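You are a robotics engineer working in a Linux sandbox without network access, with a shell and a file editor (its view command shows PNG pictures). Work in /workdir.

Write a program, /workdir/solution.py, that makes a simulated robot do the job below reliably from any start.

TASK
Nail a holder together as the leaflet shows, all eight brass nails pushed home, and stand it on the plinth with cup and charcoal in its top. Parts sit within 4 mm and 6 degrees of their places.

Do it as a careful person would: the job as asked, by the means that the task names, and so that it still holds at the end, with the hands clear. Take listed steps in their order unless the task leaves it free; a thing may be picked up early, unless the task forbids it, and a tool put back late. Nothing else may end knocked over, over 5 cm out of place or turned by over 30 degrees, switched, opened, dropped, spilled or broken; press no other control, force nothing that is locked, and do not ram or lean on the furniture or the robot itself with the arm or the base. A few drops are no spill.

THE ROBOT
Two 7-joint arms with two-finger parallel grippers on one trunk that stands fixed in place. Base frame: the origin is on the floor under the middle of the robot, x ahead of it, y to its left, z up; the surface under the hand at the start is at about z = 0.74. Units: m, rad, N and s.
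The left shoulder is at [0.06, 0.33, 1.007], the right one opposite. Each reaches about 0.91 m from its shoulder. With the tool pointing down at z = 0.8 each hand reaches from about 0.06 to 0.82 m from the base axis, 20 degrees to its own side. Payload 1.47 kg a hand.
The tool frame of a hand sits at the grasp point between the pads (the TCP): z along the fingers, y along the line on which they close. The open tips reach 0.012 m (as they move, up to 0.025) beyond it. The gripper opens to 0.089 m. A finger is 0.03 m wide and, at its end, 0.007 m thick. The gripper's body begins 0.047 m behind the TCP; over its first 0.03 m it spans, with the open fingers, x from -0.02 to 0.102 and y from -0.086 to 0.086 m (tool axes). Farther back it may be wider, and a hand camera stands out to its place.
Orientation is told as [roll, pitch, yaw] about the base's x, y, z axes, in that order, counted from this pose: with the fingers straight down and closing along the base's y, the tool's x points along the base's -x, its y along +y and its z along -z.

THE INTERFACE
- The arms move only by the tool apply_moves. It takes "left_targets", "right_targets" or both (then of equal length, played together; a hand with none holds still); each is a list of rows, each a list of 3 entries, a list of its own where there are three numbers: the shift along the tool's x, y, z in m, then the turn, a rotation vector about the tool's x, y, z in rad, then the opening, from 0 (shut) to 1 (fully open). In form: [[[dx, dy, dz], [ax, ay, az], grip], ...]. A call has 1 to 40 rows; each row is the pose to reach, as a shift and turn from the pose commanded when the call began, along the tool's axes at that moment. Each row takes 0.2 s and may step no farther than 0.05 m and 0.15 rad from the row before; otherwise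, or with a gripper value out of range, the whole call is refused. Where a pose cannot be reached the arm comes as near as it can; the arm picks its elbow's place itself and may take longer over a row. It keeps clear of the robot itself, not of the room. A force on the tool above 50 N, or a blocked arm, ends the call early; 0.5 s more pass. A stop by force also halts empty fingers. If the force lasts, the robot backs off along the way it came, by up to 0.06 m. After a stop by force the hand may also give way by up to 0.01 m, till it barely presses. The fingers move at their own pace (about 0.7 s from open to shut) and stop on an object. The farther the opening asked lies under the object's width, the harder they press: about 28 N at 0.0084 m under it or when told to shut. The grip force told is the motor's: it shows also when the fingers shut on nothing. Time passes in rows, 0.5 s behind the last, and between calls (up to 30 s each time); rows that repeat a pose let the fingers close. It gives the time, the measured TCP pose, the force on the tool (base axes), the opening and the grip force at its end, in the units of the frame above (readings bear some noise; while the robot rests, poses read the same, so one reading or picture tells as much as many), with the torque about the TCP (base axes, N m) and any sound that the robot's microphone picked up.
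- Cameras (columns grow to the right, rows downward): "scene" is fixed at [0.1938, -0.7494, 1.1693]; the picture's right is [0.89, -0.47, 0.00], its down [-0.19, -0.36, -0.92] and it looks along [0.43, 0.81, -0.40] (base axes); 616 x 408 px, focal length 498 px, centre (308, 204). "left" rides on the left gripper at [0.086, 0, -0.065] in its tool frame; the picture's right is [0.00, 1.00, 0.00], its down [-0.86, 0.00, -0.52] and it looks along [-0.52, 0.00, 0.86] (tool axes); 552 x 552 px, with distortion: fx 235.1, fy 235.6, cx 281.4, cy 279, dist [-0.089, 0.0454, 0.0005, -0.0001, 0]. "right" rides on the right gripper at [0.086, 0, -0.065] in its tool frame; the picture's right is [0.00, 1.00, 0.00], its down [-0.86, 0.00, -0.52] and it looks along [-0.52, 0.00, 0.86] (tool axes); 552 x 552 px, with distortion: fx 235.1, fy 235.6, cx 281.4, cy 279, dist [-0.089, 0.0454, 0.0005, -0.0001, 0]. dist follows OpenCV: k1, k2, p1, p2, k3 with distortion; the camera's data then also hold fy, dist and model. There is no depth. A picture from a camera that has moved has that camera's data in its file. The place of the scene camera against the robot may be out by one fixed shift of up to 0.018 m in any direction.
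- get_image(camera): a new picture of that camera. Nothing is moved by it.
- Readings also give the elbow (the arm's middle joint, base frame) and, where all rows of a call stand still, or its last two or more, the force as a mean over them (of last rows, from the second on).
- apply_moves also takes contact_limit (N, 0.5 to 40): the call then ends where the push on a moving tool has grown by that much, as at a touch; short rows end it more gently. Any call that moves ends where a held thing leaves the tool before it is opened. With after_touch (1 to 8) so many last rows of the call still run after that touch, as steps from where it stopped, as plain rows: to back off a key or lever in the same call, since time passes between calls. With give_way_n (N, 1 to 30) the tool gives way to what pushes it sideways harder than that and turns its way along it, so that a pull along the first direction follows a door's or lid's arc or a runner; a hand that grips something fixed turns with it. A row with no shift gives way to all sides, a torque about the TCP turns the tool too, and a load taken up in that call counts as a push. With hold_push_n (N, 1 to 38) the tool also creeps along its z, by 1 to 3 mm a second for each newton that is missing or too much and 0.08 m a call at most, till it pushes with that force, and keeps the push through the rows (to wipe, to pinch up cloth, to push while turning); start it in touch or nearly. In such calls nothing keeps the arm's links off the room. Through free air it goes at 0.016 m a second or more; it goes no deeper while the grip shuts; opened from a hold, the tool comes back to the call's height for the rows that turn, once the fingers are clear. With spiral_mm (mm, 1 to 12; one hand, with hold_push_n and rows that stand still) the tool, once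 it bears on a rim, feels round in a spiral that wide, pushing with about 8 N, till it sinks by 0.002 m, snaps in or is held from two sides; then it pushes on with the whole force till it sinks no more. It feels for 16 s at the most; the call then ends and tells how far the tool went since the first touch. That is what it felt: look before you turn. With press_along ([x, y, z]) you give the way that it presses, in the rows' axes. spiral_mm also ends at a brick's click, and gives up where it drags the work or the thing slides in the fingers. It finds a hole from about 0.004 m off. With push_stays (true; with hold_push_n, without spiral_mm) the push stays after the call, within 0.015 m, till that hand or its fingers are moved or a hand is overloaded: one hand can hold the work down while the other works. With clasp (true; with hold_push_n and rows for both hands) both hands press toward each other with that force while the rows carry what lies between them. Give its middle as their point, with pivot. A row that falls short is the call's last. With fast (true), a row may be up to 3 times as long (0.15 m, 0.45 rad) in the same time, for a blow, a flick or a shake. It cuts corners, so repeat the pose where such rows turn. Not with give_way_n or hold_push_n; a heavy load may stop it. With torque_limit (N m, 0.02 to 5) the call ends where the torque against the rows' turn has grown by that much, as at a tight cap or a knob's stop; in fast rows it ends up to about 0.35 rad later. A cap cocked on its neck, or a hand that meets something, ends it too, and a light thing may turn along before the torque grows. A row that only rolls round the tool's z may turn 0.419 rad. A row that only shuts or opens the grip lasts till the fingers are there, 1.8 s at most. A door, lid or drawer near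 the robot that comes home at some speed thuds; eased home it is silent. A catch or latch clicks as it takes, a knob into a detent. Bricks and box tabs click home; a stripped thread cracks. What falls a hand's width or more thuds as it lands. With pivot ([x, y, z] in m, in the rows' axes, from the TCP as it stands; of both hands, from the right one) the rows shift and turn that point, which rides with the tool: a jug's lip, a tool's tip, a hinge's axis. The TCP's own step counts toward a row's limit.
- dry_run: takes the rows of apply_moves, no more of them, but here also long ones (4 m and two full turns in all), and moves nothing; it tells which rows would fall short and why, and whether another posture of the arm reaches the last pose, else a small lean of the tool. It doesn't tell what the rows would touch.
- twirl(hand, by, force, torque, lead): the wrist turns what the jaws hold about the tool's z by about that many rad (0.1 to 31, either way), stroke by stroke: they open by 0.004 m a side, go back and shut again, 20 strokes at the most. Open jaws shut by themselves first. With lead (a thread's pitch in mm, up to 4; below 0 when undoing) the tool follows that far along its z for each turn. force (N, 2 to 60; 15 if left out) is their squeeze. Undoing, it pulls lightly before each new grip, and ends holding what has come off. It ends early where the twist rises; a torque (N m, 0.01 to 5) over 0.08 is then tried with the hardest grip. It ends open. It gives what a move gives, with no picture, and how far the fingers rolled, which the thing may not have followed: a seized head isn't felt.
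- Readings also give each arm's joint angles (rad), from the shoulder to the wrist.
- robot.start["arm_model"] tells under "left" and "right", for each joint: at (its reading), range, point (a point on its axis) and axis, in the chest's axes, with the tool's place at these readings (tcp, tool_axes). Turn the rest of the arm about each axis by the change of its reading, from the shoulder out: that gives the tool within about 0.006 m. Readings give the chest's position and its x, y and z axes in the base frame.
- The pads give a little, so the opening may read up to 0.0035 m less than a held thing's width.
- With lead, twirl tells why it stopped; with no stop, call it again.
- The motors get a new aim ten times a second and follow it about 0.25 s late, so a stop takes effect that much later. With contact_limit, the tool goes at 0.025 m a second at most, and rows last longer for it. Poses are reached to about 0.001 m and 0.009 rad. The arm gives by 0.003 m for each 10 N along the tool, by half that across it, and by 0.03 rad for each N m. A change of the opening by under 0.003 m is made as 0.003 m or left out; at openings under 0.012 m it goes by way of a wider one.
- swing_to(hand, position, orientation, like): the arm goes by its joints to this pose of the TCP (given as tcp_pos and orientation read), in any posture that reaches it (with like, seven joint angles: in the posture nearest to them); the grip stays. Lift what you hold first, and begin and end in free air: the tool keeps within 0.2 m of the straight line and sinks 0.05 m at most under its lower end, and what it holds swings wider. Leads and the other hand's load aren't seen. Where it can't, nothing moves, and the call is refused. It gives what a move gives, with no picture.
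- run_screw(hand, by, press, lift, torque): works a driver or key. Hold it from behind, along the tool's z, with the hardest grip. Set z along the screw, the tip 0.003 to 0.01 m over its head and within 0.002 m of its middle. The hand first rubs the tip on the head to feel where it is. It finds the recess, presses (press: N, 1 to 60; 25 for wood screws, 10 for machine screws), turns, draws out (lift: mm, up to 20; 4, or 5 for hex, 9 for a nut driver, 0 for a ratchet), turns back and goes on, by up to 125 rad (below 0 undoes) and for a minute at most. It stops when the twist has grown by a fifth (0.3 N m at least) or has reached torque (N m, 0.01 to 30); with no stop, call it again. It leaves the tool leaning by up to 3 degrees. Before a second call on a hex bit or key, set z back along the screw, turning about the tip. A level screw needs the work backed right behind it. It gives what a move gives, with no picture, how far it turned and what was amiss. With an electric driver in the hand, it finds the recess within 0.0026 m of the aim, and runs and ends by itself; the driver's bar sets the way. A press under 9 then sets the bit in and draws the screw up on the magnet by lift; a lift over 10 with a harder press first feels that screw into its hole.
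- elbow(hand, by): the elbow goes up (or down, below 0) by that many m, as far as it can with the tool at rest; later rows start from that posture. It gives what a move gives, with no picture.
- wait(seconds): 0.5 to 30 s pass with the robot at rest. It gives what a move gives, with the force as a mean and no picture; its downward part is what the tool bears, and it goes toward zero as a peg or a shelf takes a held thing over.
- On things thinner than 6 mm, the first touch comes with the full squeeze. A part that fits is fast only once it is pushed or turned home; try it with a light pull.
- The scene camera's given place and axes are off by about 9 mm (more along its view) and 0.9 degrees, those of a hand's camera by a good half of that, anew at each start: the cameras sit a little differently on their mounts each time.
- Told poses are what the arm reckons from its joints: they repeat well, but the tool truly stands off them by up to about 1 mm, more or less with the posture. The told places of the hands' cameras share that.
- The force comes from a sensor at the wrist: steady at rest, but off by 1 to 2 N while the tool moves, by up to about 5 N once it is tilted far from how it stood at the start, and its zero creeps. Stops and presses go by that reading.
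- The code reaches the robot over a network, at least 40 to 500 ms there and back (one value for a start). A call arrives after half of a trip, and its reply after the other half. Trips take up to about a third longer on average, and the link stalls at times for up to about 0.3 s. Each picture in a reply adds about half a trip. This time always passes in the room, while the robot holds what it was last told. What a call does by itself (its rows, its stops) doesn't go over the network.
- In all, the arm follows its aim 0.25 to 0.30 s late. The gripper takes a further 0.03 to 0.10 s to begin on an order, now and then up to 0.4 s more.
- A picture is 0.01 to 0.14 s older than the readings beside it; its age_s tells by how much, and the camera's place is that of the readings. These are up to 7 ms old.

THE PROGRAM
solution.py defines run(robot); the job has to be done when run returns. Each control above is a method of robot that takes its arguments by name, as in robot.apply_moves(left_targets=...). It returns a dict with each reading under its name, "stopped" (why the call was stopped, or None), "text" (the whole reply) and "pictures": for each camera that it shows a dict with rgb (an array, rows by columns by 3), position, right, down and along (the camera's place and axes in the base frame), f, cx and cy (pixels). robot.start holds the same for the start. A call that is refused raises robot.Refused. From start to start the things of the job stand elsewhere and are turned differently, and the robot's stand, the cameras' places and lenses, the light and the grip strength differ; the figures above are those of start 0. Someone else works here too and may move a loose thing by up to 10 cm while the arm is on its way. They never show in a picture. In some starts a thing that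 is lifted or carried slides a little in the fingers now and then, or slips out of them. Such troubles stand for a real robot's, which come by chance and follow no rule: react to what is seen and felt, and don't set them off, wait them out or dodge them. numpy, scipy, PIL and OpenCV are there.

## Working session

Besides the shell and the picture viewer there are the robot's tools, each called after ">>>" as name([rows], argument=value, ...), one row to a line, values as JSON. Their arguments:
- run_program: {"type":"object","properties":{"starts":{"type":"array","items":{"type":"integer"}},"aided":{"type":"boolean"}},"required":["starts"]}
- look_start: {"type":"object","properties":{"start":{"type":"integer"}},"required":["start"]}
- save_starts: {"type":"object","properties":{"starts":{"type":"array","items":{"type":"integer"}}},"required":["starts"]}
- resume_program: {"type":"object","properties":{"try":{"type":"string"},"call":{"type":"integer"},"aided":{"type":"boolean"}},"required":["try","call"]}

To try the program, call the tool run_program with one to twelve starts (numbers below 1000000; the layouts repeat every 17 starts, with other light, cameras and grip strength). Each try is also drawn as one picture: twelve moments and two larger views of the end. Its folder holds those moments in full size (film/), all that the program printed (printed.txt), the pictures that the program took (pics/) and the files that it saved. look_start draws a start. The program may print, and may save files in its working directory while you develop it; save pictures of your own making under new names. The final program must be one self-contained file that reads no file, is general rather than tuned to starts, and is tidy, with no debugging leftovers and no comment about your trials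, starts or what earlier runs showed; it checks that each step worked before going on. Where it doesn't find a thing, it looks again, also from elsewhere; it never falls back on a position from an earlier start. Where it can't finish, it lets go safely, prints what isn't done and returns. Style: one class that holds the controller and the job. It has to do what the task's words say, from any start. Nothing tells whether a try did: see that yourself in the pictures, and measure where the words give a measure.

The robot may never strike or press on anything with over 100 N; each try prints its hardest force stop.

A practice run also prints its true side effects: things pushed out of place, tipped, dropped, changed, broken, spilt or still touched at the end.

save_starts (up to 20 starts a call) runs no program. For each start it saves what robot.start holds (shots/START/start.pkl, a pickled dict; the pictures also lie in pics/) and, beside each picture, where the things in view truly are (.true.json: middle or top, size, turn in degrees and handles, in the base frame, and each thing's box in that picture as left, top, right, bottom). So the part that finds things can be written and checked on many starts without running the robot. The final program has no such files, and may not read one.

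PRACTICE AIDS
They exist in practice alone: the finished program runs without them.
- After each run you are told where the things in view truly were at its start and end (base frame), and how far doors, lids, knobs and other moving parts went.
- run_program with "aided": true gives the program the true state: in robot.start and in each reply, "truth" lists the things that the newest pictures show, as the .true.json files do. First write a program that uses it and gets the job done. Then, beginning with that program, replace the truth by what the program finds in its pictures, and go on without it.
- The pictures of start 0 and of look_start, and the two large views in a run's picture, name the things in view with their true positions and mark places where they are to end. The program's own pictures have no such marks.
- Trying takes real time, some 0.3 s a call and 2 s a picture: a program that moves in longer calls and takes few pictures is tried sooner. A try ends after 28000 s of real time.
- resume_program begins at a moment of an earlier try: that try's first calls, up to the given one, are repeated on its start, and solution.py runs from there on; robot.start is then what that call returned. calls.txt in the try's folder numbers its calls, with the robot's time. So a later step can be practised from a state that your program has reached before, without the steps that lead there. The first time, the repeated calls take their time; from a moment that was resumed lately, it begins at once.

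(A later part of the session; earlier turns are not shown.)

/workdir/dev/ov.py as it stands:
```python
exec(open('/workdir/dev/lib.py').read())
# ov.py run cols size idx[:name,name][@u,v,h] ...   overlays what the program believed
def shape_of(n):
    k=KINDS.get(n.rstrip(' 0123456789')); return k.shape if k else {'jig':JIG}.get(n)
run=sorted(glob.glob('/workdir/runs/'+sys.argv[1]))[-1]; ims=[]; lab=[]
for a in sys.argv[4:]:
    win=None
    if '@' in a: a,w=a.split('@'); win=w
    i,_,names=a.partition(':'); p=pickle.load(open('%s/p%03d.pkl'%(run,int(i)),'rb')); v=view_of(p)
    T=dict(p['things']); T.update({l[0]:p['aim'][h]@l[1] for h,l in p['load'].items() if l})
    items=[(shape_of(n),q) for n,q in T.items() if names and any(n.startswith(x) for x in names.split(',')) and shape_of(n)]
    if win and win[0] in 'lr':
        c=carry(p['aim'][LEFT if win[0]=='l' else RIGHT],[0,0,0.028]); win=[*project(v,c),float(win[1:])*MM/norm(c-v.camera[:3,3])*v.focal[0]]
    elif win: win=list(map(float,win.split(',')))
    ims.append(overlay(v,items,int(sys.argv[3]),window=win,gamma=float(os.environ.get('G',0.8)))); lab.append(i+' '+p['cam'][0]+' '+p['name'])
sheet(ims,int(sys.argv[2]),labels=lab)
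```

```bash
cd /workdir && dev/L 020_start0 246 320 190 | cut -c1-190
```

```text
#246 599s move r <[582.6 7.1 828.5] [-0.1 0.7 175.7]> e [0.2 0.1 0] F [0.2 -0.1 0.5] w 23.6 0
#247 602s move r <[582.2 7.1 883.7] [-0.1 0.8 175.7]> e [-0.2 0.1 0.2] F [0 0.4 0.2] w 23.6 0.1
#248 604s move r <[582.2 7.2 883.8] [-0.1 0.8 175.7]> e [-0.2 0.2 0.3] F [0.1 0 -0.1] w 88.7 0
#249 604s pic 43 r place<persist
#249 604s base 0.709 <[0.5 0.7 0.7] [-0 0 -0.1]>
#249 604s sits trough 0.8188 <[0.8 0.3 1.2] [0.3 -0.7 -0.2]>
#249 604s === STATE 249 after turn it over into bay B
#249 604s === STEP lay keyhole panel 2 on
#249 604s fetch keyhole panel 2 left 0.2379 left 0.4677 <[557.8 44 844.6] [-0 3.5 -179.9]>
#250 608s swing l <[578.5 370.6 815.7] [-0.2 -0 173.2]> e [-0.2 -0.2 -0.2] F [-0.1 0.3 -0.7] w 88.7 0 q [-0.1 0.4 0 2 -0 0.7 -0.2]
#251 608s pic 44 l take<fetch
#251 608s refit keyhole panel 2 0.8889 <[602.8 367.8 763.9] [-0 0 -6.8]> by [0.2767 -0.2039 0.1058] [0.0009 0.019 -0.0682] 7
#252 610s move l <[578.6 370.6 815.8] [-0.2 -0 173.2]> e [-0.3 -0 -0.2] F [-0.1 0.2 -0.8] w 88.7 0
#253 614s move l <[578.7 370.5 776.2] [-0.2 -0 173.2]> e [-0.2 -0.1 0.2] F [-0.1 0.3 -0.9] w 88.7 0
#254 615s move l <[578.8 370.5 776.5] [0 -0.1 173.2]> e [-0.1 -0.1 0.5] F [-0.7 0.3 1.4] w 81.2 28.2
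#255 618s move l <[578.8 370 816.2] [-0.2 -0 173.2]> e [-0.1 -0.6 0.2] F [-0.1 0.2 -1.3] w 81.2 27.8
#256 620s swing r <[420.1 -300.5 959.5] [-0.1 0.1 134.7]> e [0.1 -0.5 -0.5] F [0.3 0.4 -0.3] w 88.7 0.1 q [0.1 -0.4 -0 2.4 -0 1.1 0.9]
#257 624s swing l <[536.6 256.8 1000.8] [-1 3.4 175.1]> e [38.7 25.6 -48.2] F [-0.8 -2 3.9] w 68 0.1 q [0.1 -0 0.1 2 -0 1.1 0.1] stopped (left hand): the held thing left the tool
#258 626s wait l <[535.7 261.5 991.6] [-1.1 2.3 175.5]> e [0 0 0] F [-0.2 0.1 -0.7] w 68 0.1
#258 626s TROUBLE the keyhole panel 2 slipped out of the left hand 
#258 626s === STATE 258 trouble
#259 627s move l <[535.7 261.5 991.6] [-1.1 2.3 175.5]> e [0 0 0] F [-0.2 0.2 -0.7] w 88.7 0.1
#260 630s swing l <[628.9 252.2 934.7] [0.1 -0 141.3]> e [-0 0.4 0.2] F [-0.1 0.4 -0.8] w 88.7 0 q [0.1 0.4 0 1.6 -0 1.1 -0.5]
#261 630s pic 45 l look<looks_at
#262 633s swing l <[573.3 359.6 934.5] [-0.1 -0 139.3]> e [0.5 -1.3 0] F [-0.1 0.2 -0.7] w 88.7 0.1 q [-0 0.2 -0 1.9 0 1 -0.8]
#263 633s pic 46 l look<looks_at
#264 637s swing l <[493.5 311.3 934.3] [0.1 0.2 -146.3]> e [-0.2 0 -0.2] F [-0.1 0.4 -0.8] w 88.7 0.1 q [0.1 -0.1 -0 2.2 -0 1 0.6]
#265 637s pic 47 l look<looks_at
#266 640s swing l <[484.1 231.3 934.1] [-0.2 0.1 146.1]> e [0.1 -0.5 -0.4] F [-0.2 0.3 -0.7] w 88.7 0.1 q [0.2 -0.1 0 2.2 0 1 -0.4]
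#267 640s pic 48 l look<looks_at
#268 644s swing l <[551.1 203.3 929.5] [-10.5 5.3 100.7]> e [-0.2 -0.1 0.2] F [-0.2 0.4 -1] w 88.7 0 q [0.2 0 0 2.2 0 0.7 -1.1]
#269 644s pic 49 l look<looks_at
#269 644s found keyhole panel 2 0.8229 <[559.6 294.1 764.2] [1 5.6 8]> [0 0.51 0.1 0.25 0.3 0.23 0.25 0 0.82 0.82 0.82 0.07 0.82 0.82 0.37 0.82 0.4 0.3 0.82 0.11 0.27 0.25 0.28 0.25 0.39 0.8
#269 644s aside keyhole panel 2 left 10.3559 18.9116 <[752.1 399.2 752.3] [1 5.6 -37]>
#270 676s swing l <[497.7 262 999] [-6.5 11.7 117.1]> e [-0.2 0.3 -0.1] F [-0.2 0.3 -0.8] w 88.7 0.1 q [0.1 -0.3 -0 2.3 0.1 0.9 -1]
#271 678s swing l <[511.5 316.8 833.4] [-2.9 15 135.7]> e [0.1 -0.6 -0.3] F [-0.5 0 -1.3] w 88.7 0 q [0.1 0.1 -0.1 2.5 0.4 0.4 -1.1]
#272 679s move l <[511.8 317.1 813.3] [-2.9 15 135.7]> e [0.4 -0.3 -0.4] F [-0.3 0.3 -1] w 88.7 0.1
#273 679s pic 50 l take<set_aside
#273 679s refit keyhole panel 2 0.8956 <[559.9 294.2 764] [0.9 5.6 8]> by [0.3492 0.0806 -0.2026] [-0.0028 0.0012 0.0065] 3
#274 682s move l <[511.8 317.8 813.1] [-2.9 14.9 135.7]> e [0.1 0.3 -0.4] F [-0.1 0.3 -0.8] w 88.7 0.1
#275 685s move l <[511.9 317.3 773.8] [-2.9 15 135.7]> e [0.2 -0.2 0.3] F [-0.2 0.3 -0.8] w 88.7 0.1
#276 686s move l <[503.6 325.7 769.2] [-2.3 14 137.4]> e [-8.1 8.2 -4.3] F [-4.8 3.8 -0.8] w 30.8 7.9 stopped in row 1 (left hand): the held thing left the tool
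#277 688s move l <[507.2 321.2 791.3] [-2.5 14.3 136.4]> e [-4.5 3.7 -82.2] F [-0.4 0.4 -1.1] w 0 21.7 stopped in row 2 (left hand): the held thing left the tool
#277 688s TROUBLE the keyhole panel 2 slipped out of the left hand 
#277 688s === STATE 277 trouble
#278 690s move l <[506.1 321.4 826.3] [-2.6 14.4 136.3]> e [-1.1 0.2 0] F [-0.4 0.2 -0.9] w 0 21.3
#279 692s move l <[506.5 321.5 826.3] [-2.6 14.4 136.3]> e [-0.7 0.3 0] F [-0.2 0.3 -0.9] w 88.7 0.1
#280 694s swing l <[533.6 293.9 937.5] [3.3 8.7 150.3]> e [-0.2 -0.1 0.5] F [-0.2 0.2 -1] w 88.7 0 q [0 -0 -0 2.2 0.2 0.9 -0.6]
#281 695s swing l <[617.1 288.2 934.4] [0.3 -0.1 167.3]> e [0.2 0.1 -0.1] F [-0.2 0.2 -1.1] w 88.7 0 q [0.1 0.3 -0 1.7 0 1.1 -0.2]
#282 695s pic 51 l look<looks_at
#283 698s swing l <[533 381.6 928.1] [-0.8 12 -177]> e [-0.2 0.2 0.4] F [0 0.2 -1] w 88.7 0 q [-0 -0.1 -0.1 2.3 -0 0.7 -0]
#284 698s pic 52 l look<looks_at
#285 700s swing l <[466.7 347.2 927.8] [0.7 12 -174]> e [-0.6 -0.2 0.1] F [0.1 0.2 -0.9] w 88.7 0.1 q [-0.1 -0.3 0 2.5 0 0.7 0.1]
#286 700s pic 53 l look<looks_at
#287 703s swing l <[507 269.1 934.5] [0.1 -0.2 94.9]> e [0.3 -0.1 0] F [-0.1 0.2 -0.9] w 88.7 0.1 q [0.2 -0 -0 2.2 -0 1 -1.3]
#288 703s pic 54 l look<looks_at
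#289 708s swing l <[586.6 203.8 934.3] [0 -0.2 -122.5]> e [0.3 0.2 -0.2] F [-0.3 0.3 -1] w 88.7 0.1 q [0.3 0.3 -0.1 1.8 0 1.1 1.2]
#290 708s pic 55 l look<looks_at
#290 708s found keyhole panel 2 0.8006 <[602 291.6 760.8] [5.2 -1.3 10.6]> [0.22 0.67 0.04 0.25 0.28 0.22 0.34 0.24 0.8 0.8 0.8 0.8 0.8 0.8 0.31 0.8 0.45 0.45 0.8 0.24 0.53 0.53 0.46 0.24 0.
#290 708s aside keyhole panel 2 left 9.4145 18.2497 <[752.1 399.2 748.7] [5.2 -1.3 100.6]>
#291 741s swing l <[648.7 266.6 927.3] [12.4 -8 157.5]> e [0.4 0 0.1] F [-0.2 0.3 -1.3] w 88.7 0 q [-0 0.6 0.1 1.2 0.1 1.5 -0.3]
#292 744s swing l <[670.5 368.2 820.7] [14.2 30.1 84.6]> e [-0.3 0.1 -0.2] F [-0.1 0.2 -0.9] w 88.7 0.1 q [-0.3 1.1 0.3 0.9 0.2 1.6 -1.9]
#293 744s pic 56 l take<set_aside
#293 744s refit keyhole panel 2 0.9187 <[602.3 291.8 761.5] [5.3 -1.2 10.7]> by [0.3334 0.129 0.6497] [0.0052 0.1011 0.0445] 4
#294 746s move l <[670.8 368.2 821.8] [14.3 30 84.7]> e [-0.4 -0 0.3] F [0 0.2 -0.8] w 38.9 0
#295 750s move l <[659.3 349.5 787.8] [14.3 30 84.7]> e [-0.3 -0.2 -0.1] F [-0.1 0.1 -0.8] w 38.9 0.1
#296 751s move l <[662 351.5 792.8] [13.8 29.8 84.6]> e [2.4 1.8 4.9] F [2 2.2 5] w 0 22.3
#297 753s move l <[661.9 351.6 792.9] [13.8 29.8 84.6]> e [2.3 1.9 5] F [-0.2 0.1 -0.9] w 38.9 0
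#297 753s TROUBLE the left hand missed the keyhole panel 2 
#297 753s === STATE 297 trouble
#298 755s move l <[659.3 349.2 812.8] [14.6 30 84.9]> e [-0.3 -0.5 -0.1] F [-0.2 0.3 -1] w 38.9 0
#299 756s move l <[659.4 349.2 812.7] [14.6 30.1 85]> e [-0.2 -0.5 -0.2] F [-0.1 0.2 -0.8] w 88.7 0.2
#300 760s swing l <[652.4 288 952.9] [1.4 11.8 -177.1]> e [-0.7 0.1 0.3] F [-0.2 0.2 -0.9] w 88.7 0 q [0.1 0.3 0 1.8 -0 0.9 0.1]
#301 760s pic 57 l look<looks_at
#302 762s swing l <[618.8 369.9 934.9] [0.4 0.2 -172.5]> e [0 0.2 0.4] F [-0.6 0.3 -0.8] w 88.7 0 q [-0 0.3 -0 1.7 0 1.1 0]
#303 762s pic 58 l look<looks_at
#304 765s swing l <[491.1 324.6 930] [11.9 2.4 -100.4]> e [0 -0.1 -0] F [0 0.4 -0.7] w 88.7 0.1 q [0 -0.2 -0 2.5 -0 0.7 1.4]
#305 765s pic 59 l look<looks_at
#306 767s swing l <[498.8 247.9 929] [9.5 7 -134.9]> e [0.2 -0.1 0.1] F [0 0.3 -1] w 88.7 0.1 q [0.2 -0.2 0 2.4 -0 0.7 1]
#307 767s pic 60 l look<looks_at
#308 769s swing l <[584.7 226.9 927.9] [3.7 11.3 -171.9]> e [0.7 0.1 0.1] F [-0.2 0.1 -0.9] w 88.7 0 q [0.2 0.1 0 2.1 -0 0.7 0.3]
#309 769s pic 61 l look<looks_at
#309 769s found keyhole panel 2 0.8271 <[583.5 288.4 760.8] [-175 -1.2 9.4]> [0.34 0.63 0.03 0.23 0.22 0.22 0.38 0.37 0.83 0.83 0.83 0.3 0.38 0.83 0.28 0.27 0.29 0.17 0.28 0.83 0.22 0.3 0.26
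#309 769s aside keyhole panel 2 left 9.6811 18.672 <[422 508.8 748.4] [-175 -1.2 9.4]>
#310 802s swing l <[602.9 269.5 1003.8] [5.9 -0.4 108.2]> e [-0.2 -0.3 -0.3] F [-0.5 0.2 -1.3] w 88.7 0 q [0 0.3 0.1 1.5 0 1.4 -1.1]
#311 805s swing l <[654.5 342.6 831.7] [3.8 23.7 33.2]> e [-0.1 0.2 -0.1] F [-0.1 0.2 -0.8] w 88.7 0 q [-0.2 1 0.3 1 -0.1 1.6 -2.6]
#312 805s pic 62 l take<set_aside
#312 805s refit keyhole panel 2 0.9147 <[583.8 288.4 760.6] [-175 -1.2 9.5]> by [0.3022 -0.0517 -0.1258] [0.0012 0.003 0.1078] 4
#313 807s move l <[654.4 342.5 831.8] [3.9 23.7 33.3]> e [-0.4 0 0.1] F [-0.2 0.2 -0.8] w 20.3 0
#314 811s move l <[654.4 342.5 791.1] [3.9 23.7 33.3]> e [-0.4 0 -0.6] F [-0.2 0.2 -1] w 20.3 0
#315 812s move l <[655.6 343.5 794.2] [3.9 23.5 33.3]> e [0.8 1 2.5] F [0.2 1.9 3.9] w 0 23.4
#316 814s move l <[655.4 343.4 794.1] [4 23.4 33.3]> e [0.6 0.9 2.4] F [-0.3 0.3 -1] w 20.9 0.1
#316 814s TROUBLE the left hand missed the keyhole panel 2 
#316 814s === STATE 316 trouble
#317 816s move l <[654.5 342.2 816.9] [3.9 23.4 33.3]> e [-0.3 -0.3 0.2] F [-0.4 0.2 -1.3] w 20.9 0.1
```

```bash
cd /workdir && python3 dev/ov.py 020_start0 3 400 47 49 "50:keyhole panel 2" 53 "56:keyhole panel 2" "62:keyhole panel 2"
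```

```text
(no output)
```

View /workdir/tmp/m.png

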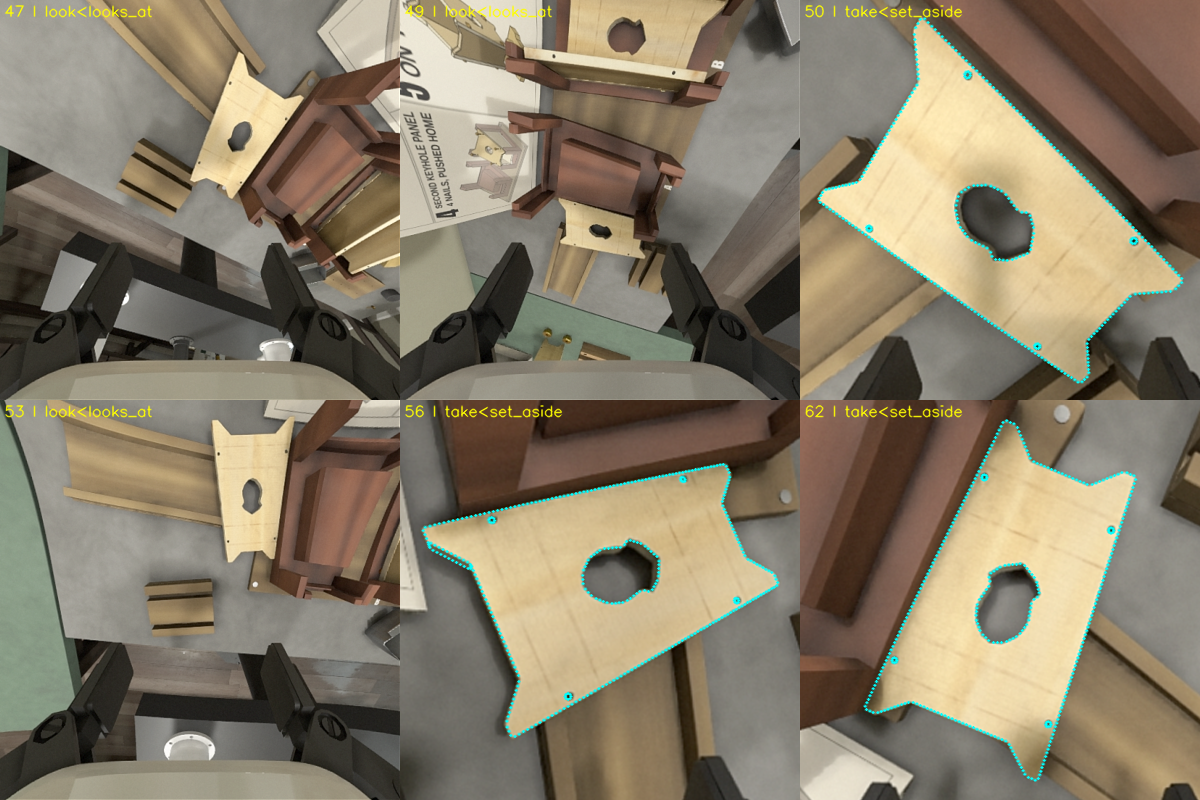

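```bash
cd /workdir && cat > dev/G <<'EOF'
#!/bin/bash
# summary lines: G run from to width
awk -v a=${2:-0} -v b=${3:-9999} '{n=substr($1,2)+0} n>=a && n<=b' /workdir/runs/$1/log.txt | grep -v "  \. \|STATE" | sed 's/ by \[/ by[/; s/\([0-9]\.[0-9][0-9]\)[0-9]*/\1/g' | cut -c1-${4:-150}
EOF
chmod +x dev/G; dev/L 020_start4 352 372 175; dev/G 020_start4 325 350
```

```text
#352 830s pic 59 r hand_over<fetch
#352 830s refit nail 9 0.8146 <[342.8 -80.2 960.8] [159 42.9 -104.5]> by [1.5985 0.0286 -0.1718] [0 0 -0] True
#353 831s move r <[351.8 -115.3 995] [44.9 15.1 0.1]> e [-0.3 -0.2 0.3] F [0 0.3 -0.6] w 15.6 0.1
#354 834s move r <[346.2 -94.7 974.7] [44.9 15.2 0.1]> e [-0.4 -0.1 -0.1] F [0.4 0.2 0] w 15.6 0.1
#355 835s move r <[346.2 -94.8 974.7] [44.9 15.2 0.1]> e [-0.4 -0.2 -0.1] F [0.4 -0.2 -0.1] w 8.8 28
#356 837s move l <[342 -49.2 958.2] [21.1 43.2 104.9]> e [-0.6 0.5 -0.1] F [0 0.9 -0.6] w 8 0
#357 838s move l <[355.1 0.3 1006] [21.1 43.2 104.9]> e [-0.3 0.5 -0.1] F [-0.1 0.8 -0.6] w 8 0
#358 840s swing l <[419.8 300.6 960.3] [-0.1 0.1 90.2]> e [-0.2 0.6 0.3] F [0.2 0.8 -0.5] w 8 0.1 q [0.1 -0.4 -0.1 2.4 -0 1.1 -1.5]
#359 844s swing r <[430.2 -28.6 904.8] [-0.1 -3.5 0.4]> e [0 -0.1 -0.3] F [0 -0.2 0.2] w 8.8 27.6 q [1 0.1 -0.3 2.2 -0 0.9 -2.4]
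#360 845s move r <[430.2 -28.4 884.8] [0 -3.4 0.3]> e [0 0.1 -0.3] F [-0.2 -0.2 -0.1] w 8.8 27.7
#361 850s move r <[430.9 -28.4 875.2] [-0.1 -3.4 0.3]> e [-0.4 0.1 8] F [-0.3 -0.2 0.9] w 8.8 27.4 stopped in row 22 (right hand): CONTACT
#362 851s move r <[430 -21.3 883.6] [-0.1 -3.4 0.4]> e [-0.8 0.2 0.4] F [-0.3 0.2 0.1] w 8.8 27.9
#363 851s pic 60 r set_nail<nail
#363 851s refit keyhole panel 2 0.7856 <[484.8 -53.8 832.9] [-0.5 -3.7 0.2]> by [0.9141 1.1972 -1.2071] [-0.6126 -0.1351 -0.0148] 6
#363 851s hole [-0.5997 0.2984 -0.0365] 0.2985
#363 851s refit nail 9 0.8157 <[432.1 -21.1 861.4] [-176.5 -0.2 -89.6]> by [-0.3913 0.2437 0] [0.1144 -0.0269 0] True
#363 851s in hand <[-0.8 0.2 22.3] [0 0.1 -90]> nominal <[0 0 20.6] [0 0 -90]>
#364 852s move r <[430.6 -20.4 878.3] [-0.1 -3.4 0.3]> e [0.2 -0.1 0.1] F [-0.3 -0.1 0.1] w 8.8 27.9
#365 855s move r <[431.2 -20.1 870.7] [0 -3.4 0.3]> e [0.3 0.2 0.5] F [-0.1 -0.1 1.4] w 8.8 28.1
#366 860s move r <[431.8 -19.7 859.5] [0 -3.4 0.3]> e [0 0.6 3.3] F [-2.5 -2.6 7.7] w 8.8 27.5 heard: snap
#366 860s pushed to [-0.4927 -0.1709 15.7396] [-2.5 -2.6 7.7]
#367 861s move r <[431.6 -19.9 859.5] [0 -3.4 0.3]> e [-0.2 0.4 3.3] F [-0.5 -0.7 0.3] w 15.6 0
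#368 862s move r <[430.8 -20.5 878.2] [0 -3.4 0.3]> e [-0.4 -0.5 -0.3] F [-0.4 -0.2 -0.4] w 15.6 0.1
#369 864s move r <[430.9 -20.4 879.1] [0 -3.4 0.3]> e [-0.3 -0.4 0.6] F [-0.1 0 -0.1] w 0 21.8
#370 869s move r <[433 -19.4 862.9] [0.2 -3.5 0.2]> e [-0.8 0.5 27.3] F [-0.4 -1.5 2.8] w 0 22.2 stopped in row 27 (right hand): CONTACT
#370 869s pressed to 5.3126 [-0.4 -1.5 2.8]
#371 870s move r <[430 -20.4 886.7] [0.2 -3.5 0.3]> e [-0.6 -0.4 -0.8] F [-0.7 0.1 -0.1] w 0 23
#371 870s TROUBLE a nail doesn't go home 
#371 870s === STATE 371 trouble
#372 873s swing r <[419.9 -299.9 959.9] [0 -0.1 -90]> e [-0.1 0.1 -0.1] F [-0.2 0.1 0.2] w 0 23.1 q [0.1 -0.4 -0.1 2.4 -0 1.1 -1.5]
#335 787s nail 0.24 0.93 <[314.3 -78.9 744.5] [105 90 0]>
#335 787s fetch nail 9 left 0.38 right 1.54 <[431.9 -21.5 862.3] [0.1 -3.5 0.2]>
#340 803s refit nail 9 0.95 <[313.7 -78.9 744.5] [179.4 90 74.1]> by[-0.54 0.03 -0.01] [0.00 -0.00 -0.39] True
#345 816s refused 3 <[342.6 -49.7 958.3] [20.8 43.1 104.5]> [0.86 -0.13 -0.18 2.39 1.08 0.81 -1.53]
```

```bash
cd /workdir && dev/G 020_start16 70 157 140; dev/L 020_start16 150 190 170
```

```text
#73 159s refit keyhole panel 1 0.89 <[635.2 146.1 859.6] [0.3 -3.7 0.5]> by[0.40 -0.42 0.00] [0.19 -0.04 -0.19] 8
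#73 159s base 0.70 <[-0.2 0.1 -0.7] [0.1 -0.1 -0]>
#79 169s base 0.73 <[-0.1 0 -0.3] [0.2 -0.2 -0]>
#79 169s sits keyhole panel 1 0.85 <[0.7 -0.2 -0.1] [-0 0 0.1]>
#79 169s === STEP push nail 1 home in keyhole panel 1
#79 169s drag nail 4 right <[3.6 -0.4 29.4] [-3.4 -4 -1.7]> [-38.63 -10.35 0] 0.17
#82 190s refit nail 4 0.95 <[640.8 -91.5 744.6] [12.2 90 167]> by[0.52 0.01 0.08] [0 0.00 -0.02] True
#99 220s nail 0.18 0.91 <[627.5 -101.9 744.5] [-108.3 90 0]>
#99 220s aside nail 9 right 3.03 6.32 <[454.6 109.3 744.5] [-108.3 90 0]>
#102 255s refit nail 9 0.93 <[628.1 -101.9 744.5] [-175.4 90 -65.7]> by[0.61 -0.07 0.04] [-0.00 -0.00 1.32] True
#128 308s nail 0.19 0.90 <[456.6 108.8 744.5] [-106.9 90 0]>
#128 308s fetch nail 10 left 0.03 right 2.06 <[583 110.7 861.7] [0.1 -3.7 0.3]>
#131 320s refit nail 10 0.94 <[456.1 108.1 744.6] [178.7 90 -74.6]> by[-0.48 -0.69 0.08] [-0.00 -0.00 -0.24] True
#141 340s refit nail 10 0.74 <[493.6 -78.9 960.4] [-159.4 43.1 -75.6]> by[-0.33 -0.61 -1.23] [-0 -0 0] True
#147 351s refused 3 <[581.6 117.6 904.3] [0.1 -3.7 0.3]> [0.68 0.81 0.06 1.04 -0.09 1.23 -2.39]
#148 356s refused 2 <[581.6 117.6 904.3] [0.1 -3.7 0.3]> [0.68 0.81 0.06 1.04 -0.09 1.23 -2.39]
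#154 368s refit keyhole panel 1 0.88 <[633.6 145.4 833.9] [-0.1 -3.6 0.1]> by[-1.13 0.58 0.13] [-0.22 0.06 -0.22] 3
#154 368s hole [-0.79 0.09 -0.05] 0.26
#154 368s refit nail 10 0.70 <[582.4 110.3 862.7] [-176.1 0.2 -89.5]> by[0.93 -0.40 0.00] [0.13 -0.02 -0] True
#154 368s in hand <[1 -0.4 19.8] [0 0.1 -90]> nominal <[0 0 20.6] [0 0 -90]>
#156 372s TROUBLE a nail missed its hole 
#150 361s swing r <[581.8 117.4 904.2] [0.2 -3.9 0.6]> e [0.2 -0.2 -0.1] F [0.8 0.5 0.2] w 9.1 28.2 q [0.7 0.8 0.1 1.1 -0.1 1.2 -2.4]
#150 361s swing r <[581.8 117.4 904.2] [0.2 -3.9 0.6]> e [0.2 -0.2 -0.1] F [0.8 0.5 0.2] w 9.1 28.2 q [0.7 0.8 0.1 1.1 -0.1 1.2 -2.4]
#150 361s swing r <[581.8 117.4 904.2] [0.2 -3.9 0.6]> e [0.2 -0.2 -0.1] F [0.8 0.5 0.2] w 9.1 28.2 q [0.7 0.8 0.1 1.1 -0.1 1.2 -2.4]
#151 362s move r <[581 117.3 884.2] [0.2 -3.9 0.5]> e [-0.6 -0.3 -0.1] F [0.6 0.5 0.7] w 9.1 28
#152 367s move r <[582.2 118 874.3] [0.2 -3.8 0.5]> e [-0.5 0.3 8] F [0.7 0.8 0.6] w 9.1 27.6 stopped in row 23 (right hand): CONTACT
#153 368s move r <[582.1 110.6 882.5] [0.3 -3.9 0.5]> e [-0.1 -0.1 0.2] F [0.3 0.7 0.5] w 9.1 27.2
#154 368s pic 37 r set_nail<nail
#154 368s refit keyhole panel 1 0.8834 <[633.6 145.4 833.9] [-0.1 -3.6 0.1]> by [-1.1339 0.5836 0.1345] [-0.224 0.0646 -0.2265] 3
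#154 368s hole [-0.7989 0.0954 -0.0515] 0.2608
#154 368s refit nail 10 0.7087 <[582.4 110.3 862.7] [-176.1 0.2 -89.5]> by [0.9388 -0.4033 0.0001] [0.1303 -0.0263 -0] True
#154 368s in hand <[1 -0.4 19.8] [0 0.1 -90]> nominal <[0 0 20.6] [0 0 -90]>
#155 370s move r <[580.6 112.3 876.9] [0.2 -3.8 0.5]> e [-0.4 0.4 -0.3] F [0.5 0.8 -0.1] w 9.1 28.3
#156 372s move r <[580.5 112 873.6] [0.2 -3.8 0.5]> e [-1 0.1 4.4] F [0.5 0.6 0.3] w 9.1 27.4 stopped in row 10 (right hand): CONTACT
#156 372s TROUBLE a nail missed its hole 
#156 372s === STATE 156 trouble
#157 375s move r <[581.4 111.7 904.4] [0.2 -3.8 0.5]> e [0.2 -0.2 0.8] F [0.6 0.7 -0.3] w 9.1 27.7
#158 378s swing r <[420.9 -299.6 959.5] [0 -0.2 -90.1]> e [0.9 0.4 -0.5] F [0.6 0.6 0.3] w 9.1 27.6 q [0.1 -0.4 -0.1 2.4 -0 1.1 -1.5]
#158 378s fetch nail 10 right 0 right 1.9756 <[581.7 111.6 862] [-0.1 -3.6 0.1]>
#159 383s swing l <[399.7 450.3 989.8] [0.2 0 -135]> e [-0.3 0.3 -0.2] F [0.1 0.2 0] w 8.1 0.1 q [-0.3 -0.4 -0.1 2.4 -0 1.2 0.5]
#160 388s swing r <[581.7 118.5 905.3] [0 -3.8 0.1]> e [0.4 -0.5 1.1] F [0.6 1 0.1] w 9.1 27.6 q [0.7 0.8 -0 1 -0 1.2 -2.4]
#161 390s move r <[581.6 118.5 884.6] [0 -3.8 0.1]> e [0.3 -0.5 0.4] F [0.3 0.9 0.4] w 9.1 28
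#162 395s move r <[582.2 119.5 873.8] [-0.1 -3.8 0.1]> e [-0.3 0.5 7.5] F [0.6 0.8 0.8] w 9.1 27.9 stopped in row 24 (right hand): CONTACT
#163 396s move r <[581.9 112 881.7] [0 -3.7 0.1]> e [-0.1 0 -0.1] F [0.6 0.7 -0.1] w 9.1 28.1
#164 396s pic 38 r set_nail<nail
#164 396s refit keyhole panel 1 0.8752 <[633.8 144.9 834.1] [0 -3.7 0]> by [0.2156 -0.5016 0.2085] [0.0905 -0.0544 -0.1025] 3
#164 396s hole [-0.6988 0.0985 -0.0446] 0.2193
#164 396s refit nail 10 0.7502 <[582.3 111.9 862.5] [-176.2 -0.3 -89.9]> by [-0.1758 0.3323 0.0002] [0.1563 -0.0285 -0] True
#164 396s in hand <[0.8 -0.1 19.2] [0.1 0.3 -90]> nominal <[0 0 20.6] [0 0 -90]>
#165 397s move r <[580.8 111.4 876.7] [0 -3.8 0.1]> e [-0.3 0.1 -0] F [0.5 0.8 -0.1] w 9.1 27.5
#166 400s move r <[582.1 111.7 868.6] [-0.1 -3.7 0.1]> e [0.5 0.4 -0.2] F [0.2 0.5 0.4] w 9.1 28.3
#167 405s move r <[582 110.8 859.4] [0.2 -3.5 0.1]> e [-0.5 -0.5 4.6] F [0.4 1 0.7] w 8.3 27.8 stopped in row 18 (right hand): CONTACT
#167 405s pushed to [0.4672 0.2706 14.3652] [0.4 1 0.7]
#168 406s move r <[581.9 111.3 859.6] [0.2 -3.6 -0]> e [-0.3 0 0.2] F [1 0.7 0.8] w 16.1 0
#169 407s move r <[580.4 111.7 880.2] [0.3 -3.6 -0]> e [0.3 0.4 0.2] F [0.3 0.7 -0.1] w 16.1 0.1
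#170 408s move r <[580.5 111.7 880] [-0.1 -3.9 0.1]> e [0.4 0.4 -0] F [0.4 0.6 -0.1] w 0 21.6
#171 416s move r <[582 112.1 863.2] [-0.3 -3.9 0]> e [-0.8 0.8 26.1] F [-0.9 -0.6 3.3] w 0 21.2 stopped in row 32 (right hand): CONTACT
#171 416s pressed to 4.0716 [-0.9 -0.6 3.3]
#172 416s move r <[579.7 111.3 886.8] [-0.3 -3.9 0]> e [0.2 -0 -2.2] F [0.5 0.7 -0.2] w 0 21.4
#172 416s TROUBLE a nail doesn't go home 
#172 416s === STATE 172 trouble
#173 420s swing r <[400 -450.1 990.4] [0.2 0.1 -90]> e [0 -0.1 0.4] F [0.4 0.8 -0.1] w 0 21.1 q [-0.2 -0.4 -0.1 2.4 -0 1.2 -1.9]
#173 420s fetch nail 1 right 0.0168 left 1.6207 <[581.9 111.1 862.1] [0 -3.7 0]>
#174 425s move r <[400.1 -450 990.4] [0.1 0.1 -89.9]> e [0.1 0 0.4] F [0.4 0.6 0] w 88.9 0
#175 429s swing r <[655.6 -163.7 806] [-0.2 -0 140.1]> e [-0 -0.1 0.5] F [0.6 0.8 0.1] w 88.9 0 q [0.3 0.7 -0.1 1.6 0.1 0.9 0.9]
#176 429s pic 39 r take<fetch
#176 429s refit nail 1 0.9342 <[637.5 -148.7 744.5] [-137.1 90 -176.8]> by [-0.9357 0.5162 0.0191] [-0 0.0004 0.2855] True
#177 430s move r <[654.9 -162.6 805.9] [-0.2 -0.1 140.1]> e [0.1 0.4 0.4] F [0.4 0.6 0.1] w 8.3 0.1
#178 434s move r <[655.2 -163 765] [-0.1 -0.1 140.1]> e [0.4 0 2.5] F [0 0.2 0.6] w 7.5 0.3 stopped in row 10 (right hand): CONTACT
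#179 435s move r <[655.2 -163 764.9] [-0.1 -0.1 140.1]> e [0.4 0 -0.1] F [0.4 0.6 0.2] w 2.1 24.1
#180 438s move r <[654.6 -162.8 805.6] [-0.1 -0.1 140.1]> e [-0.2 0.2 0.1] F [0.5 0.6 -0.2] w 2.1 23.2
#181 439s move l <[399.7 449.9 989.9] [-0 0.1 -135.1]> e [-0.3 -0.1 -0.1] F [0.1 0.2 -0.3] w 16.1 0
#182 441s swing r <[535.9 -65.1 919] [-17 -22.4 126.2]> e [-0.4 0.1 0.4] F [-0.2 0.8 -0.1] w 2.1 23.7 q [0.5 0.2 -0.1 2 0.7 0.8 0.9]
#183 443s swing r <[495.1 -10.4 898] [-21 -42.9 104.8]> e [-0.3 0.5 0] F [-0.5 1.7 0.2] w 2.1 23.5 q [0.6 0.1 -0.1 2.3 1.4 0.6 0.8]
#184 446s swing l <[551.5 76.3 973.5] [-45 -14.9 0]> e [-0.6 -0.4 0.1] F [-0.3 -0.5 -0.4] w 16.1 0 q [0.3 0.1 -0 2.1 1.1 0.8 2.6]
#185 446s pic 40 l hand_over<fetch
#186 448s move l <[485.1 54.9 933.3] [-45 -15.1 0]> e [-0.2 -0.3 -0] F [-0.3 -0.6 -0.5] w 16.1 0
#187 448s pic 41 l hand_over<fetch
#187 448s refit nail 1 0.9248 <[496.3 18.5 898.7] [158.9 43.1 75.4]> by [2.0909 -0.9721 -0.1925] [0 -0 0] True
#188 449s move l <[487.2 53 931.9] [-45 -15 0]> e [0.2 -0.6 -0.5] F [-0.2 -0.6 -0.5] w 16.1 0
#189 452s move l <[492.3 32.9 912.6] [-44.9 -15.1 0]> e [-0.1 -0.2 -0] F [-0.2 -0.5 -0.3] w 16.1 0.1
#190 453s move l <[492.3 33 912.6] [-44.9 -15.1 0]> e [-0.1 -0.1 -0] F [-0.2 -0.1 -0.5] w 8.8 28
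```

```bash
cd /workdir && dev/L 020_start16 195 209 165; for s in 0 2 4 5 6 8 12; do echo s$s; grep -B1 "pushed to\|pressed to" runs/020_start$s/log.txt | grep -v "^--" | sed 's/.*\] w /w /; s/stopped in row \([0-9]*\).*CONTACT/C\1/; s/^#[0-9]* [0-9]*s //; s/\([0-9]\.[0-9]\)[0-9]*/\1/g' | paste - - - - | cut -c1-170; done
```

```text
#195 468s move l <[580.1 118 884.8] [-0.1 -3.6 0]> e [-0.2 -0.1 -0.2] F [0.1 0.1 0] w 8.8 28.1
#196 473s move l <[580.9 117.8 873.7] [-0.1 -3.7 0]> e [-0.5 -0.3 6.7] F [0.2 0.3 0.3] w 8.8 27.9 stopped in row 25 (left hand): CONTACT
#197 474s move l <[580.5 111.2 881.5] [-0.1 -3.7 -0.1]> e [-0.5 0.1 -0.2] F [0.2 0.1 -0.2] w 8.8 27.8
#198 474s pic 42 l set_nail<nail
#198 474s refit keyhole panel 1 0.8632 <[634.6 145.1 833.9] [-0.1 -4 -0.1]> by [0.7728 0.2582 -0.2101] [-0.122 -0.2705 -0.1247] 3
#198 474s hole [-0.5988 0.1999 -0.0387] 0.1989
#198 474s refit nail 1 0.5941 <[580.8 111.3 861.9] [176.3 0.1 89.9]> by [1.1326 0.1579 0] [0.0135 -0.0165 0] True
#198 474s in hand <[1 0.2 19.6] [-0 -0 90]> nominal <[0 0 20.6] [0 0 90]>
#199 475s move l <[582.1 111 877.3] [-0.1 -3.7 0]> e [0.1 -0.5 0.5] F [0 0.3 -0.3] w 8.8 27.2
#200 478s move l <[582.4 111.1 869.7] [-0.1 -3.6 0]> e [-0.1 -0.4 0.9] F [-0.7 0 1.6] w 8.8 28.2
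#201 482s move l <[582.7 110.5 864.5] [-0.1 -3.6 0]> e [-0.7 -1.1 9.7] F [-0.2 -0.1 0.6] w 8.8 27.7 stopped in row 18 (left hand): CONTACT
#201 482s pushed to [-1.0979 -0.1249 9.2943] [-0.2 -0.1 0.6]
#202 484s move l <[580.5 111.6 898] [-0.1 -3.7 0]> e [-0.1 0.1 -0.7] F [0.7 0.3 -0.3] w 8.8 28
#202 484s TROUBLE a nail doesn't go into the side panel 
#202 484s === STATE 202 trouble
#203 486s move l <[580.7 111.2 903.3] [-0.1 -3.7 0]> e [0.1 -0.3 -0.4] F [0.9 0.4 -0.2] w 8.8 27.6
#204 487s swing l <[419.5 299.7 959.8] [0 0.2 45]> e [-0.5 -0.3 -0.2] F [-0.2 0.3 -0.6] w 8.8 27.7 q [0 -0.4 0.1 2.4 0 1.1 -2.3] heard: thud, thud
#205 490s swing r <[419.8 -300.2 960.7] [-0 -0.3 44.9]> e [-0.2 -0.2 0.7] F [0.5 0.5 -0.2] w 8.1 0.1 q [0.1 -0.4 -0 2.4 0 1.1 2.4] heard: thud, thud
#205 490s fetch nail 1 left 0 left 1.6787 <[582.4 111.6 861.8] [-0.1 -4 -0.1]>
#206 496s swing l <[582.1 118 903.5] [-0.1 -3.9 -0.2]> e [0.2 -0.5 -0.3] F [-0.1 0.2 -0.2] w 8.8 28.7 q [0 0.4 0.4 1.8 -0.2 0.9 -2.6]
#207 497s move l <[581.7 118.4 883.3] [-0.1 -3.8 -0.1]> e [-0.2 -0.1 -0.5] F [0.1 0.6 0] w 8.8 27.7
#208 503s move l <[582.8 117.7 865.6] [-0.1 -3.8 -0.2]> e [-0.4 -0.7 -0.2] F [0 0.3 -0.2] w 8.8 27.9
#208 503s TROUBLE a nail doesn't stand out of the fingers 
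#208 503s === STATE 208 trouble
#208 503s aside nail 1 left 0 2.9319 <[454.6 109.3 760] [176.2 0.1 89.8]>
#209 506s move l <[582.7 118.4 906.1] [-0.1 -3.8 -0.1]> e [-0.5 -0 0.3] F [-0.2 0.3 -0.4] w 8.8 27.5
s0
w 8.8 27.7	pushed to [0.3 -0.5 14.8] [-4 1.7 9]	w 0 22.3 heard: snap C28	pressed to 4.2 [-1.2 0.5 2.1]
w 8.8 27.6	pushed to [0.5 -0.4 14.4] [-4.2 -0.1 7.5]	w 0 21.6 heard: snap C27	pressed to 4.5 [-1.8 0.8 2.6]
w 8.8 27.5	pushed to [0.3 -1.1 12.8] [-2.9 1.2 8]	w 0 22.6 heard: snap C31	pressed to 4.6 [-1.1 0.4 2.4]
w 8.8 27.9	pushed to [-0.4 0.8 13.0] [-3.4 1.1 7.9]	w 0 22 heard: snap C30	pressed to 4.8 [-1.3 0.4 1.8]
s2
w 8.8 27.9	pushed to [0.4 -0.3 14.8] [-1.2 0.3 8.2]	w 0 22.1 heard: snap C27	pressed to 3.3 [-0.5 0.3 4.2]
w 8.8 28	pushed to [-0.6 1.1 12.7] [-3.6 0.4 12]	w 0 22 heard: snap C27	pressed to 3.6 [-2.2 0.2 4.4]
w 8.8 28.2	pushed to [-0.2 0.5 14.6] [-3.5 0.9 7.9]	w 0 22.7 heard: snap C30	pressed to 2.9 [-1.9 0.5 3.3]
w 8.8 28 stops so far: 1, the hardest at 62 N	pushed to [-0.1 0.9 14.6] [-2.8 0.1 7.6]	w 0 21.8 heard: snap stops so far: 1, the hardest at 62 N C30	pressed to 2.7 [-2.1 
w 8.8 27.8 stops so far: 2, the hardest at 62 N	pushed to [0.8 -0.4 13.3] [-4.3 0.7 10.7]	w 0 21.5 heard: snap stops so far: 2, the hardest at 62 N C28	pressed to 2.9 [0 
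s4
w 8.8 27.4	pushed to [0.4 -0.5 15.4] [-2.4 0.1 7.8]	w 0 21.8 heard: snap C26	pressed to 3.3 [-1.5 0.4 2.6]
w 8.8 28.3	pushed to [0.4 -0.6 15.2] [-2.7 1.4 7.5]	w 0 22 heard: snap C25	pressed to 3.9 [-0.2 0 2]
w 8.8 27.7	pushed to [0.7 -0.6 12.9] [-2.1 1.9 10.2]	w 0 21.8 heard: snap C29	pressed to 3.5 [-0.9 0.4 2.9]
w 8.8 28.1	pushed to [-0.0 -0.4 14.9] [-0.7 0.6 7.7]	w 0 21.8 heard: snap C28	pressed to 3.7 [-0.7 0.2 2.7]
w 8.8 28	pushed to [0.9 -0.3 13.3] [-2.5 2.7 9.3]	w 0 21.6 heard: snap C30	pressed to 2.8 [-0.3 1 0.9]
w 8.8 27.5 heard: snap	pushed to [-0.4 -0.1 15.7] [-2.5 -2.6 7.7]	w 0 22.2 C27	pressed to 5.3 [-0.4 -1.5 2.8]
w 0 22.4 C26	pressed to 5.2 [-1.6 -1.7 3.3]	w 0 22.2 C26	pressed to 5.3 [-1.1 -1.5 3.1]
w 0 22.7 C26	pressed to 5.3 [-0.7 -0.9 1.9]		
s5
w 8.8 27.6	pushed to [0.7 -0.9 14.8] [-1.7 -0.5 8.5]	w 0 21.9 heard: snap C25	pressed to 4.0 [-1.6 0.3 4]
w 8.8 28.2	pushed to [0.4 -0.8 15.1] [-2.2 -1.5 7.9]	w 0 21.8 heard: snap C25	pressed to 3.7 [-2.1 -0.4 3.3]
w 8.8 27.8	pushed to [-0.5 0.9 13.2] [-3.6 0.5 10.4]	w 0 21.8 heard: snap C28	pressed to 4.5 [-2.2 0.3 4.2]
w 8.8 28.4	pushed to [0.3 -1.3 12.9] [-2.4 -0.6 10.9]	w 0 22.2 heard: snap C26	pressed to 4.3 [-2.2 -0.2 2.9]
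s6
w 8.8 28.1	pushed to [0.7 0.4 12.7] [-3.5 -1.3 10]	w 0 21.8 heard: snap C29	pressed to 4.0 [-0.4 -0.5 1.8]
w 8.8 28	pushed to [1.0 -1.0 12.8] [-4 0.9 15]	w 0 21.7 heard: snap C25	pressed to 4.0 [-0.2 0.1 1.2]
w 8.8 28.1	pushed to [-0.7 0.5 12.8] [-4.6 0.5 10.6]	w 0 21.9 heard: snap C27	pressed to 4.8 [-1.2 -0.2 1.9]
w 8.8 28	pushed to [0.8 -0.8 13.0] [-3.9 0.3 11.1]	w 0 22 heard: snap C26	pressed to 4.3 [-2.5 0.1 3.3]
w 8.8 27.8 C19	pushed to [-1.0 2.3 9.3] [-1.9 0.5 -0.5]	w 8.8 27.9	pushed to [1.1 -1.2 12.0] [-3.6 3.8 11.6]
w 0 22 heard: snap C28	pressed to 3.3 [-2 0.4 1.4]	w 8.8 27.9	pushed to [0.6 0.3 14.9] [-1.3 -1.3 8.1]
w 0 21.9 heard: snap C27	pressed to 4.4 [-1 -1.6 2.6]	w 8.8 28	pushed to [-0.3 0.7 14.4] [-3.5 2.4 7.6]
w 0 21.6 heard: snap C29	pressed to 4.5 [-2.8 1.3 2.5]		
s8
w 8.7 27.3	pushed to [0.2 -0.2 15.1] [-3.6 0.4 7.8]	w 0 20.8 heard: snap C28	pressed to 3.5 [-2.8 0.5 4.8]
w 8.7 27	pushed to [0.1 -0.8 12.9] [-2.4 -0.2 9.8]	w 0 20.5 heard: snap C28	pressed to 3.8 [-1.3 -0.1 2.9]
w 8.7 26.8	pushed to [0.2 0.9 14.6] [-2.4 -0.2 7.6]	w 0 20.9 heard: snap C31	pressed to 3.5 [-1.2 -0.8 2.5]
w 8.7 27	pushed to [-0.0 -1.1 12.6] [-2.7 -0.7 10.4]	w 0 21.7 heard: snap C32	pressed to 3.0 [-1.8 -0.7 3.3]
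w 8.7 26.9	pushed to [0.6 -0.8 12.4] [-3 0.9 9.9]	w 0 21.3 heard: snap C29	pressed to 2.8 [-0.9 0.2 2.3]
w 8.7 26.4	pushed to [0.9 -0.4 14.2] [-4.7 0.2 9.6]	w 0 21 heard: snap C28	pressed to 3.0 [-1.4 0 3.3]
w 8.7 26.9	pushed to [0.9 -0.1 13.3] [-4.6 0.6 9.1]	w 0 21.3 heard: snap C32	pressed to 3.0 [0.1 -0.2 2.6]
s12
w 8.7 25.9	pushed to [0.4 -0.1 13.1] [-4.5 0.9 8.6]	w 0 19.9 heard: snap C32	pressed to 4.0 [-1.1 0.2 1.6]
w 8.7 26	pushed to [-0.4 1.5 12.8] [-6.3 -0.1 10]	w 0 19.7 heard: snap C30	pressed to 5.0 [-1.7 -0.4 2.5]
```

```bash
cd /workdir && cat dev/ov.py; python3 dev/ov.py 020_start16 3 440 37@l25 38@l25 42@l25; grep "sits side" runs/020_start*/log.txt | cut -c10-120
```

```text
exec(open('/workdir/dev/lib.py').read())
# ov.py run cols size idx[:name,name][@u,v,h] ...   overlays what the program believed
def shape_of(n):
    k=KINDS.get(n.rstrip(' 0123456789')); return k.shape if k else {'jig':JIG}.get(n)
run=sorted(glob.glob('/workdir/runs/'+sys.argv[1]))[-1]; ims=[]; lab=[]
for a in sys.argv[4:]:
    win=None
    if '@' in a: a,w=a.split('@'); win=w
    i,_,names=a.partition(':'); p=pickle.load(open('%s/p%03d.pkl'%(run,int(i)),'rb')); v=view_of(p)
    T=dict(p['things']); T.update({l[0]:p['aim'][h]@l[1] for h,l in p['load'].items() if l})
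    items=[(shape_of(n),q) for n,q in T.items() if names and any(n.startswith(x) for x in names.split(',')) and shape_of(n)]
    if win and win[0] in 'lr':
        c=carry(p['aim'][LEFT if win[0]=='l' else RIGHT],[0,0,0.028]); win=[*project(v,c),float(win[1:])*MM/norm(c-v.camera[:3,3])*v.focal[0]]
    elif win: win=list(map(float,win.split(',')))
    ims.append(overlay(v,items,int(sys.argv[3]),window=win,gamma=float(os.environ.get('G',0.8)))); lab.append(i+' '+p['cam'][0]+' '+p['name'])
sheet(ims,int(sys.argv[2]),labels=lab)
start0/log.txt:#44 113s sits side panel 1 0.9109 <[-0.6 -0.2 0.2] [0.1 -0.1 0.1]>
start0/log.txt:#63 156s sits side panel 2 0.9546 <[0 0.5 0.1] [0 0 0.3]>
start12/log.txt:#43 104s sits side panel 1 0.826 <[0.6 -0.4 0.5] [-0 -0 -0]>
start12/log.txt:#62 141s sits side panel 2 0.8166 <[0.5 0.3 0.6] [0.1 -0.1 0.4]>
start16/log.txt:#43 103s sits side panel 1 0.8961 <[0.2 0 0.4] [-0 -0.1 -0]>
start16/log.txt:#62 143s sits side panel 2 0.8811 <[0 0.4 0.4] [0 -0.1 0.3]>
start2/log.txt:#42 107s sits side panel 1 0.8051 <[0.4 0.2 0.5] [0.1 -0.1 -0.1]>
start2/log.txt:#61 148s sits side panel 2 0.7616 <[-0.2 -0.2 0.7] [0.1 -0.1 0.1]>
start4/log.txt:#42 101s sits side panel 1 0.8995 <[0.4 -0.7 0.2] [-0.3 0 -0.2]>
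start4/log.txt:#61 143s sits side panel 2 0.9283 <[0.1 0 0.3] [0.2 -0 -0]>
start5/log.txt:#42 107s sits side panel 1 0.8977 <[-0.3 0.3 0.1] [-0 -0 -0.3]>
start5/log.txt:#61 148s sits side panel 2 0.9069 <[-0.7 0.5 0.3] [0.1 -0.1 0.2]>
start6/log.txt:#42 102s sits side panel 1 0.931 <[-0.2 0.3 0.1] [0.2 -0.1 -0.2]>
start6/log.txt:#64 166s sits side panel 2 0.9204 <[-0.4 0.5 0.6] [0.1 -0.1 0.2]>
start8/log.txt:#42 103s sits side panel 1 0.7549 <[0.6 -0.5 0.5] [-0.2 0 -0.1]>
start8/log.txt:#61 142s sits side panel 2 0.6783 <[0.1 0.7 0.7] [0.2 0.1 0.4]>
```

View /workdir/tmp/m.png

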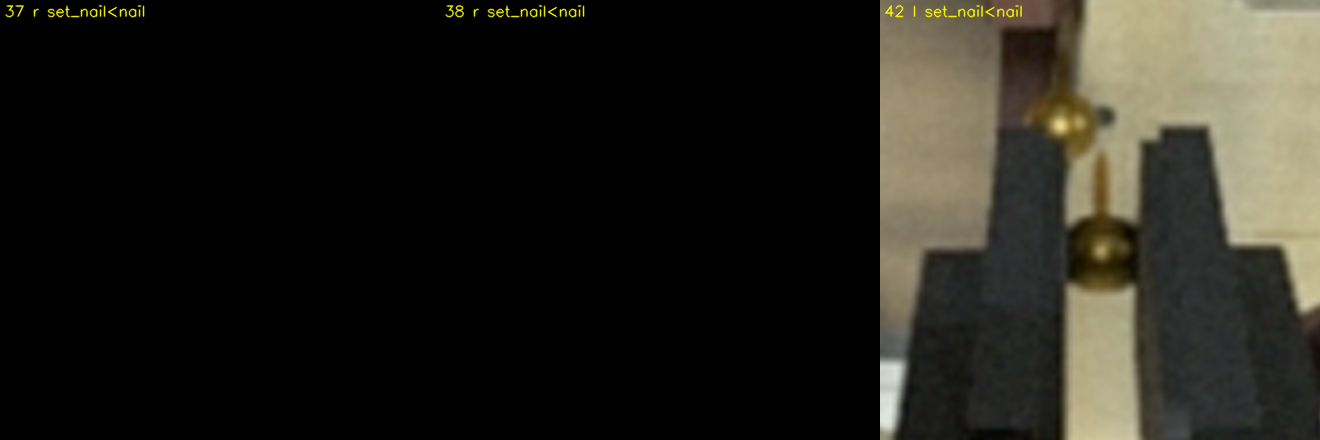

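```bash
cd /workdir && python3 dev/ov.py 020_start16 4 330 "36:nail 10@r30" "37@r25" 38@r25 "38:nail 10@r25"
```

```text
(no output)
```

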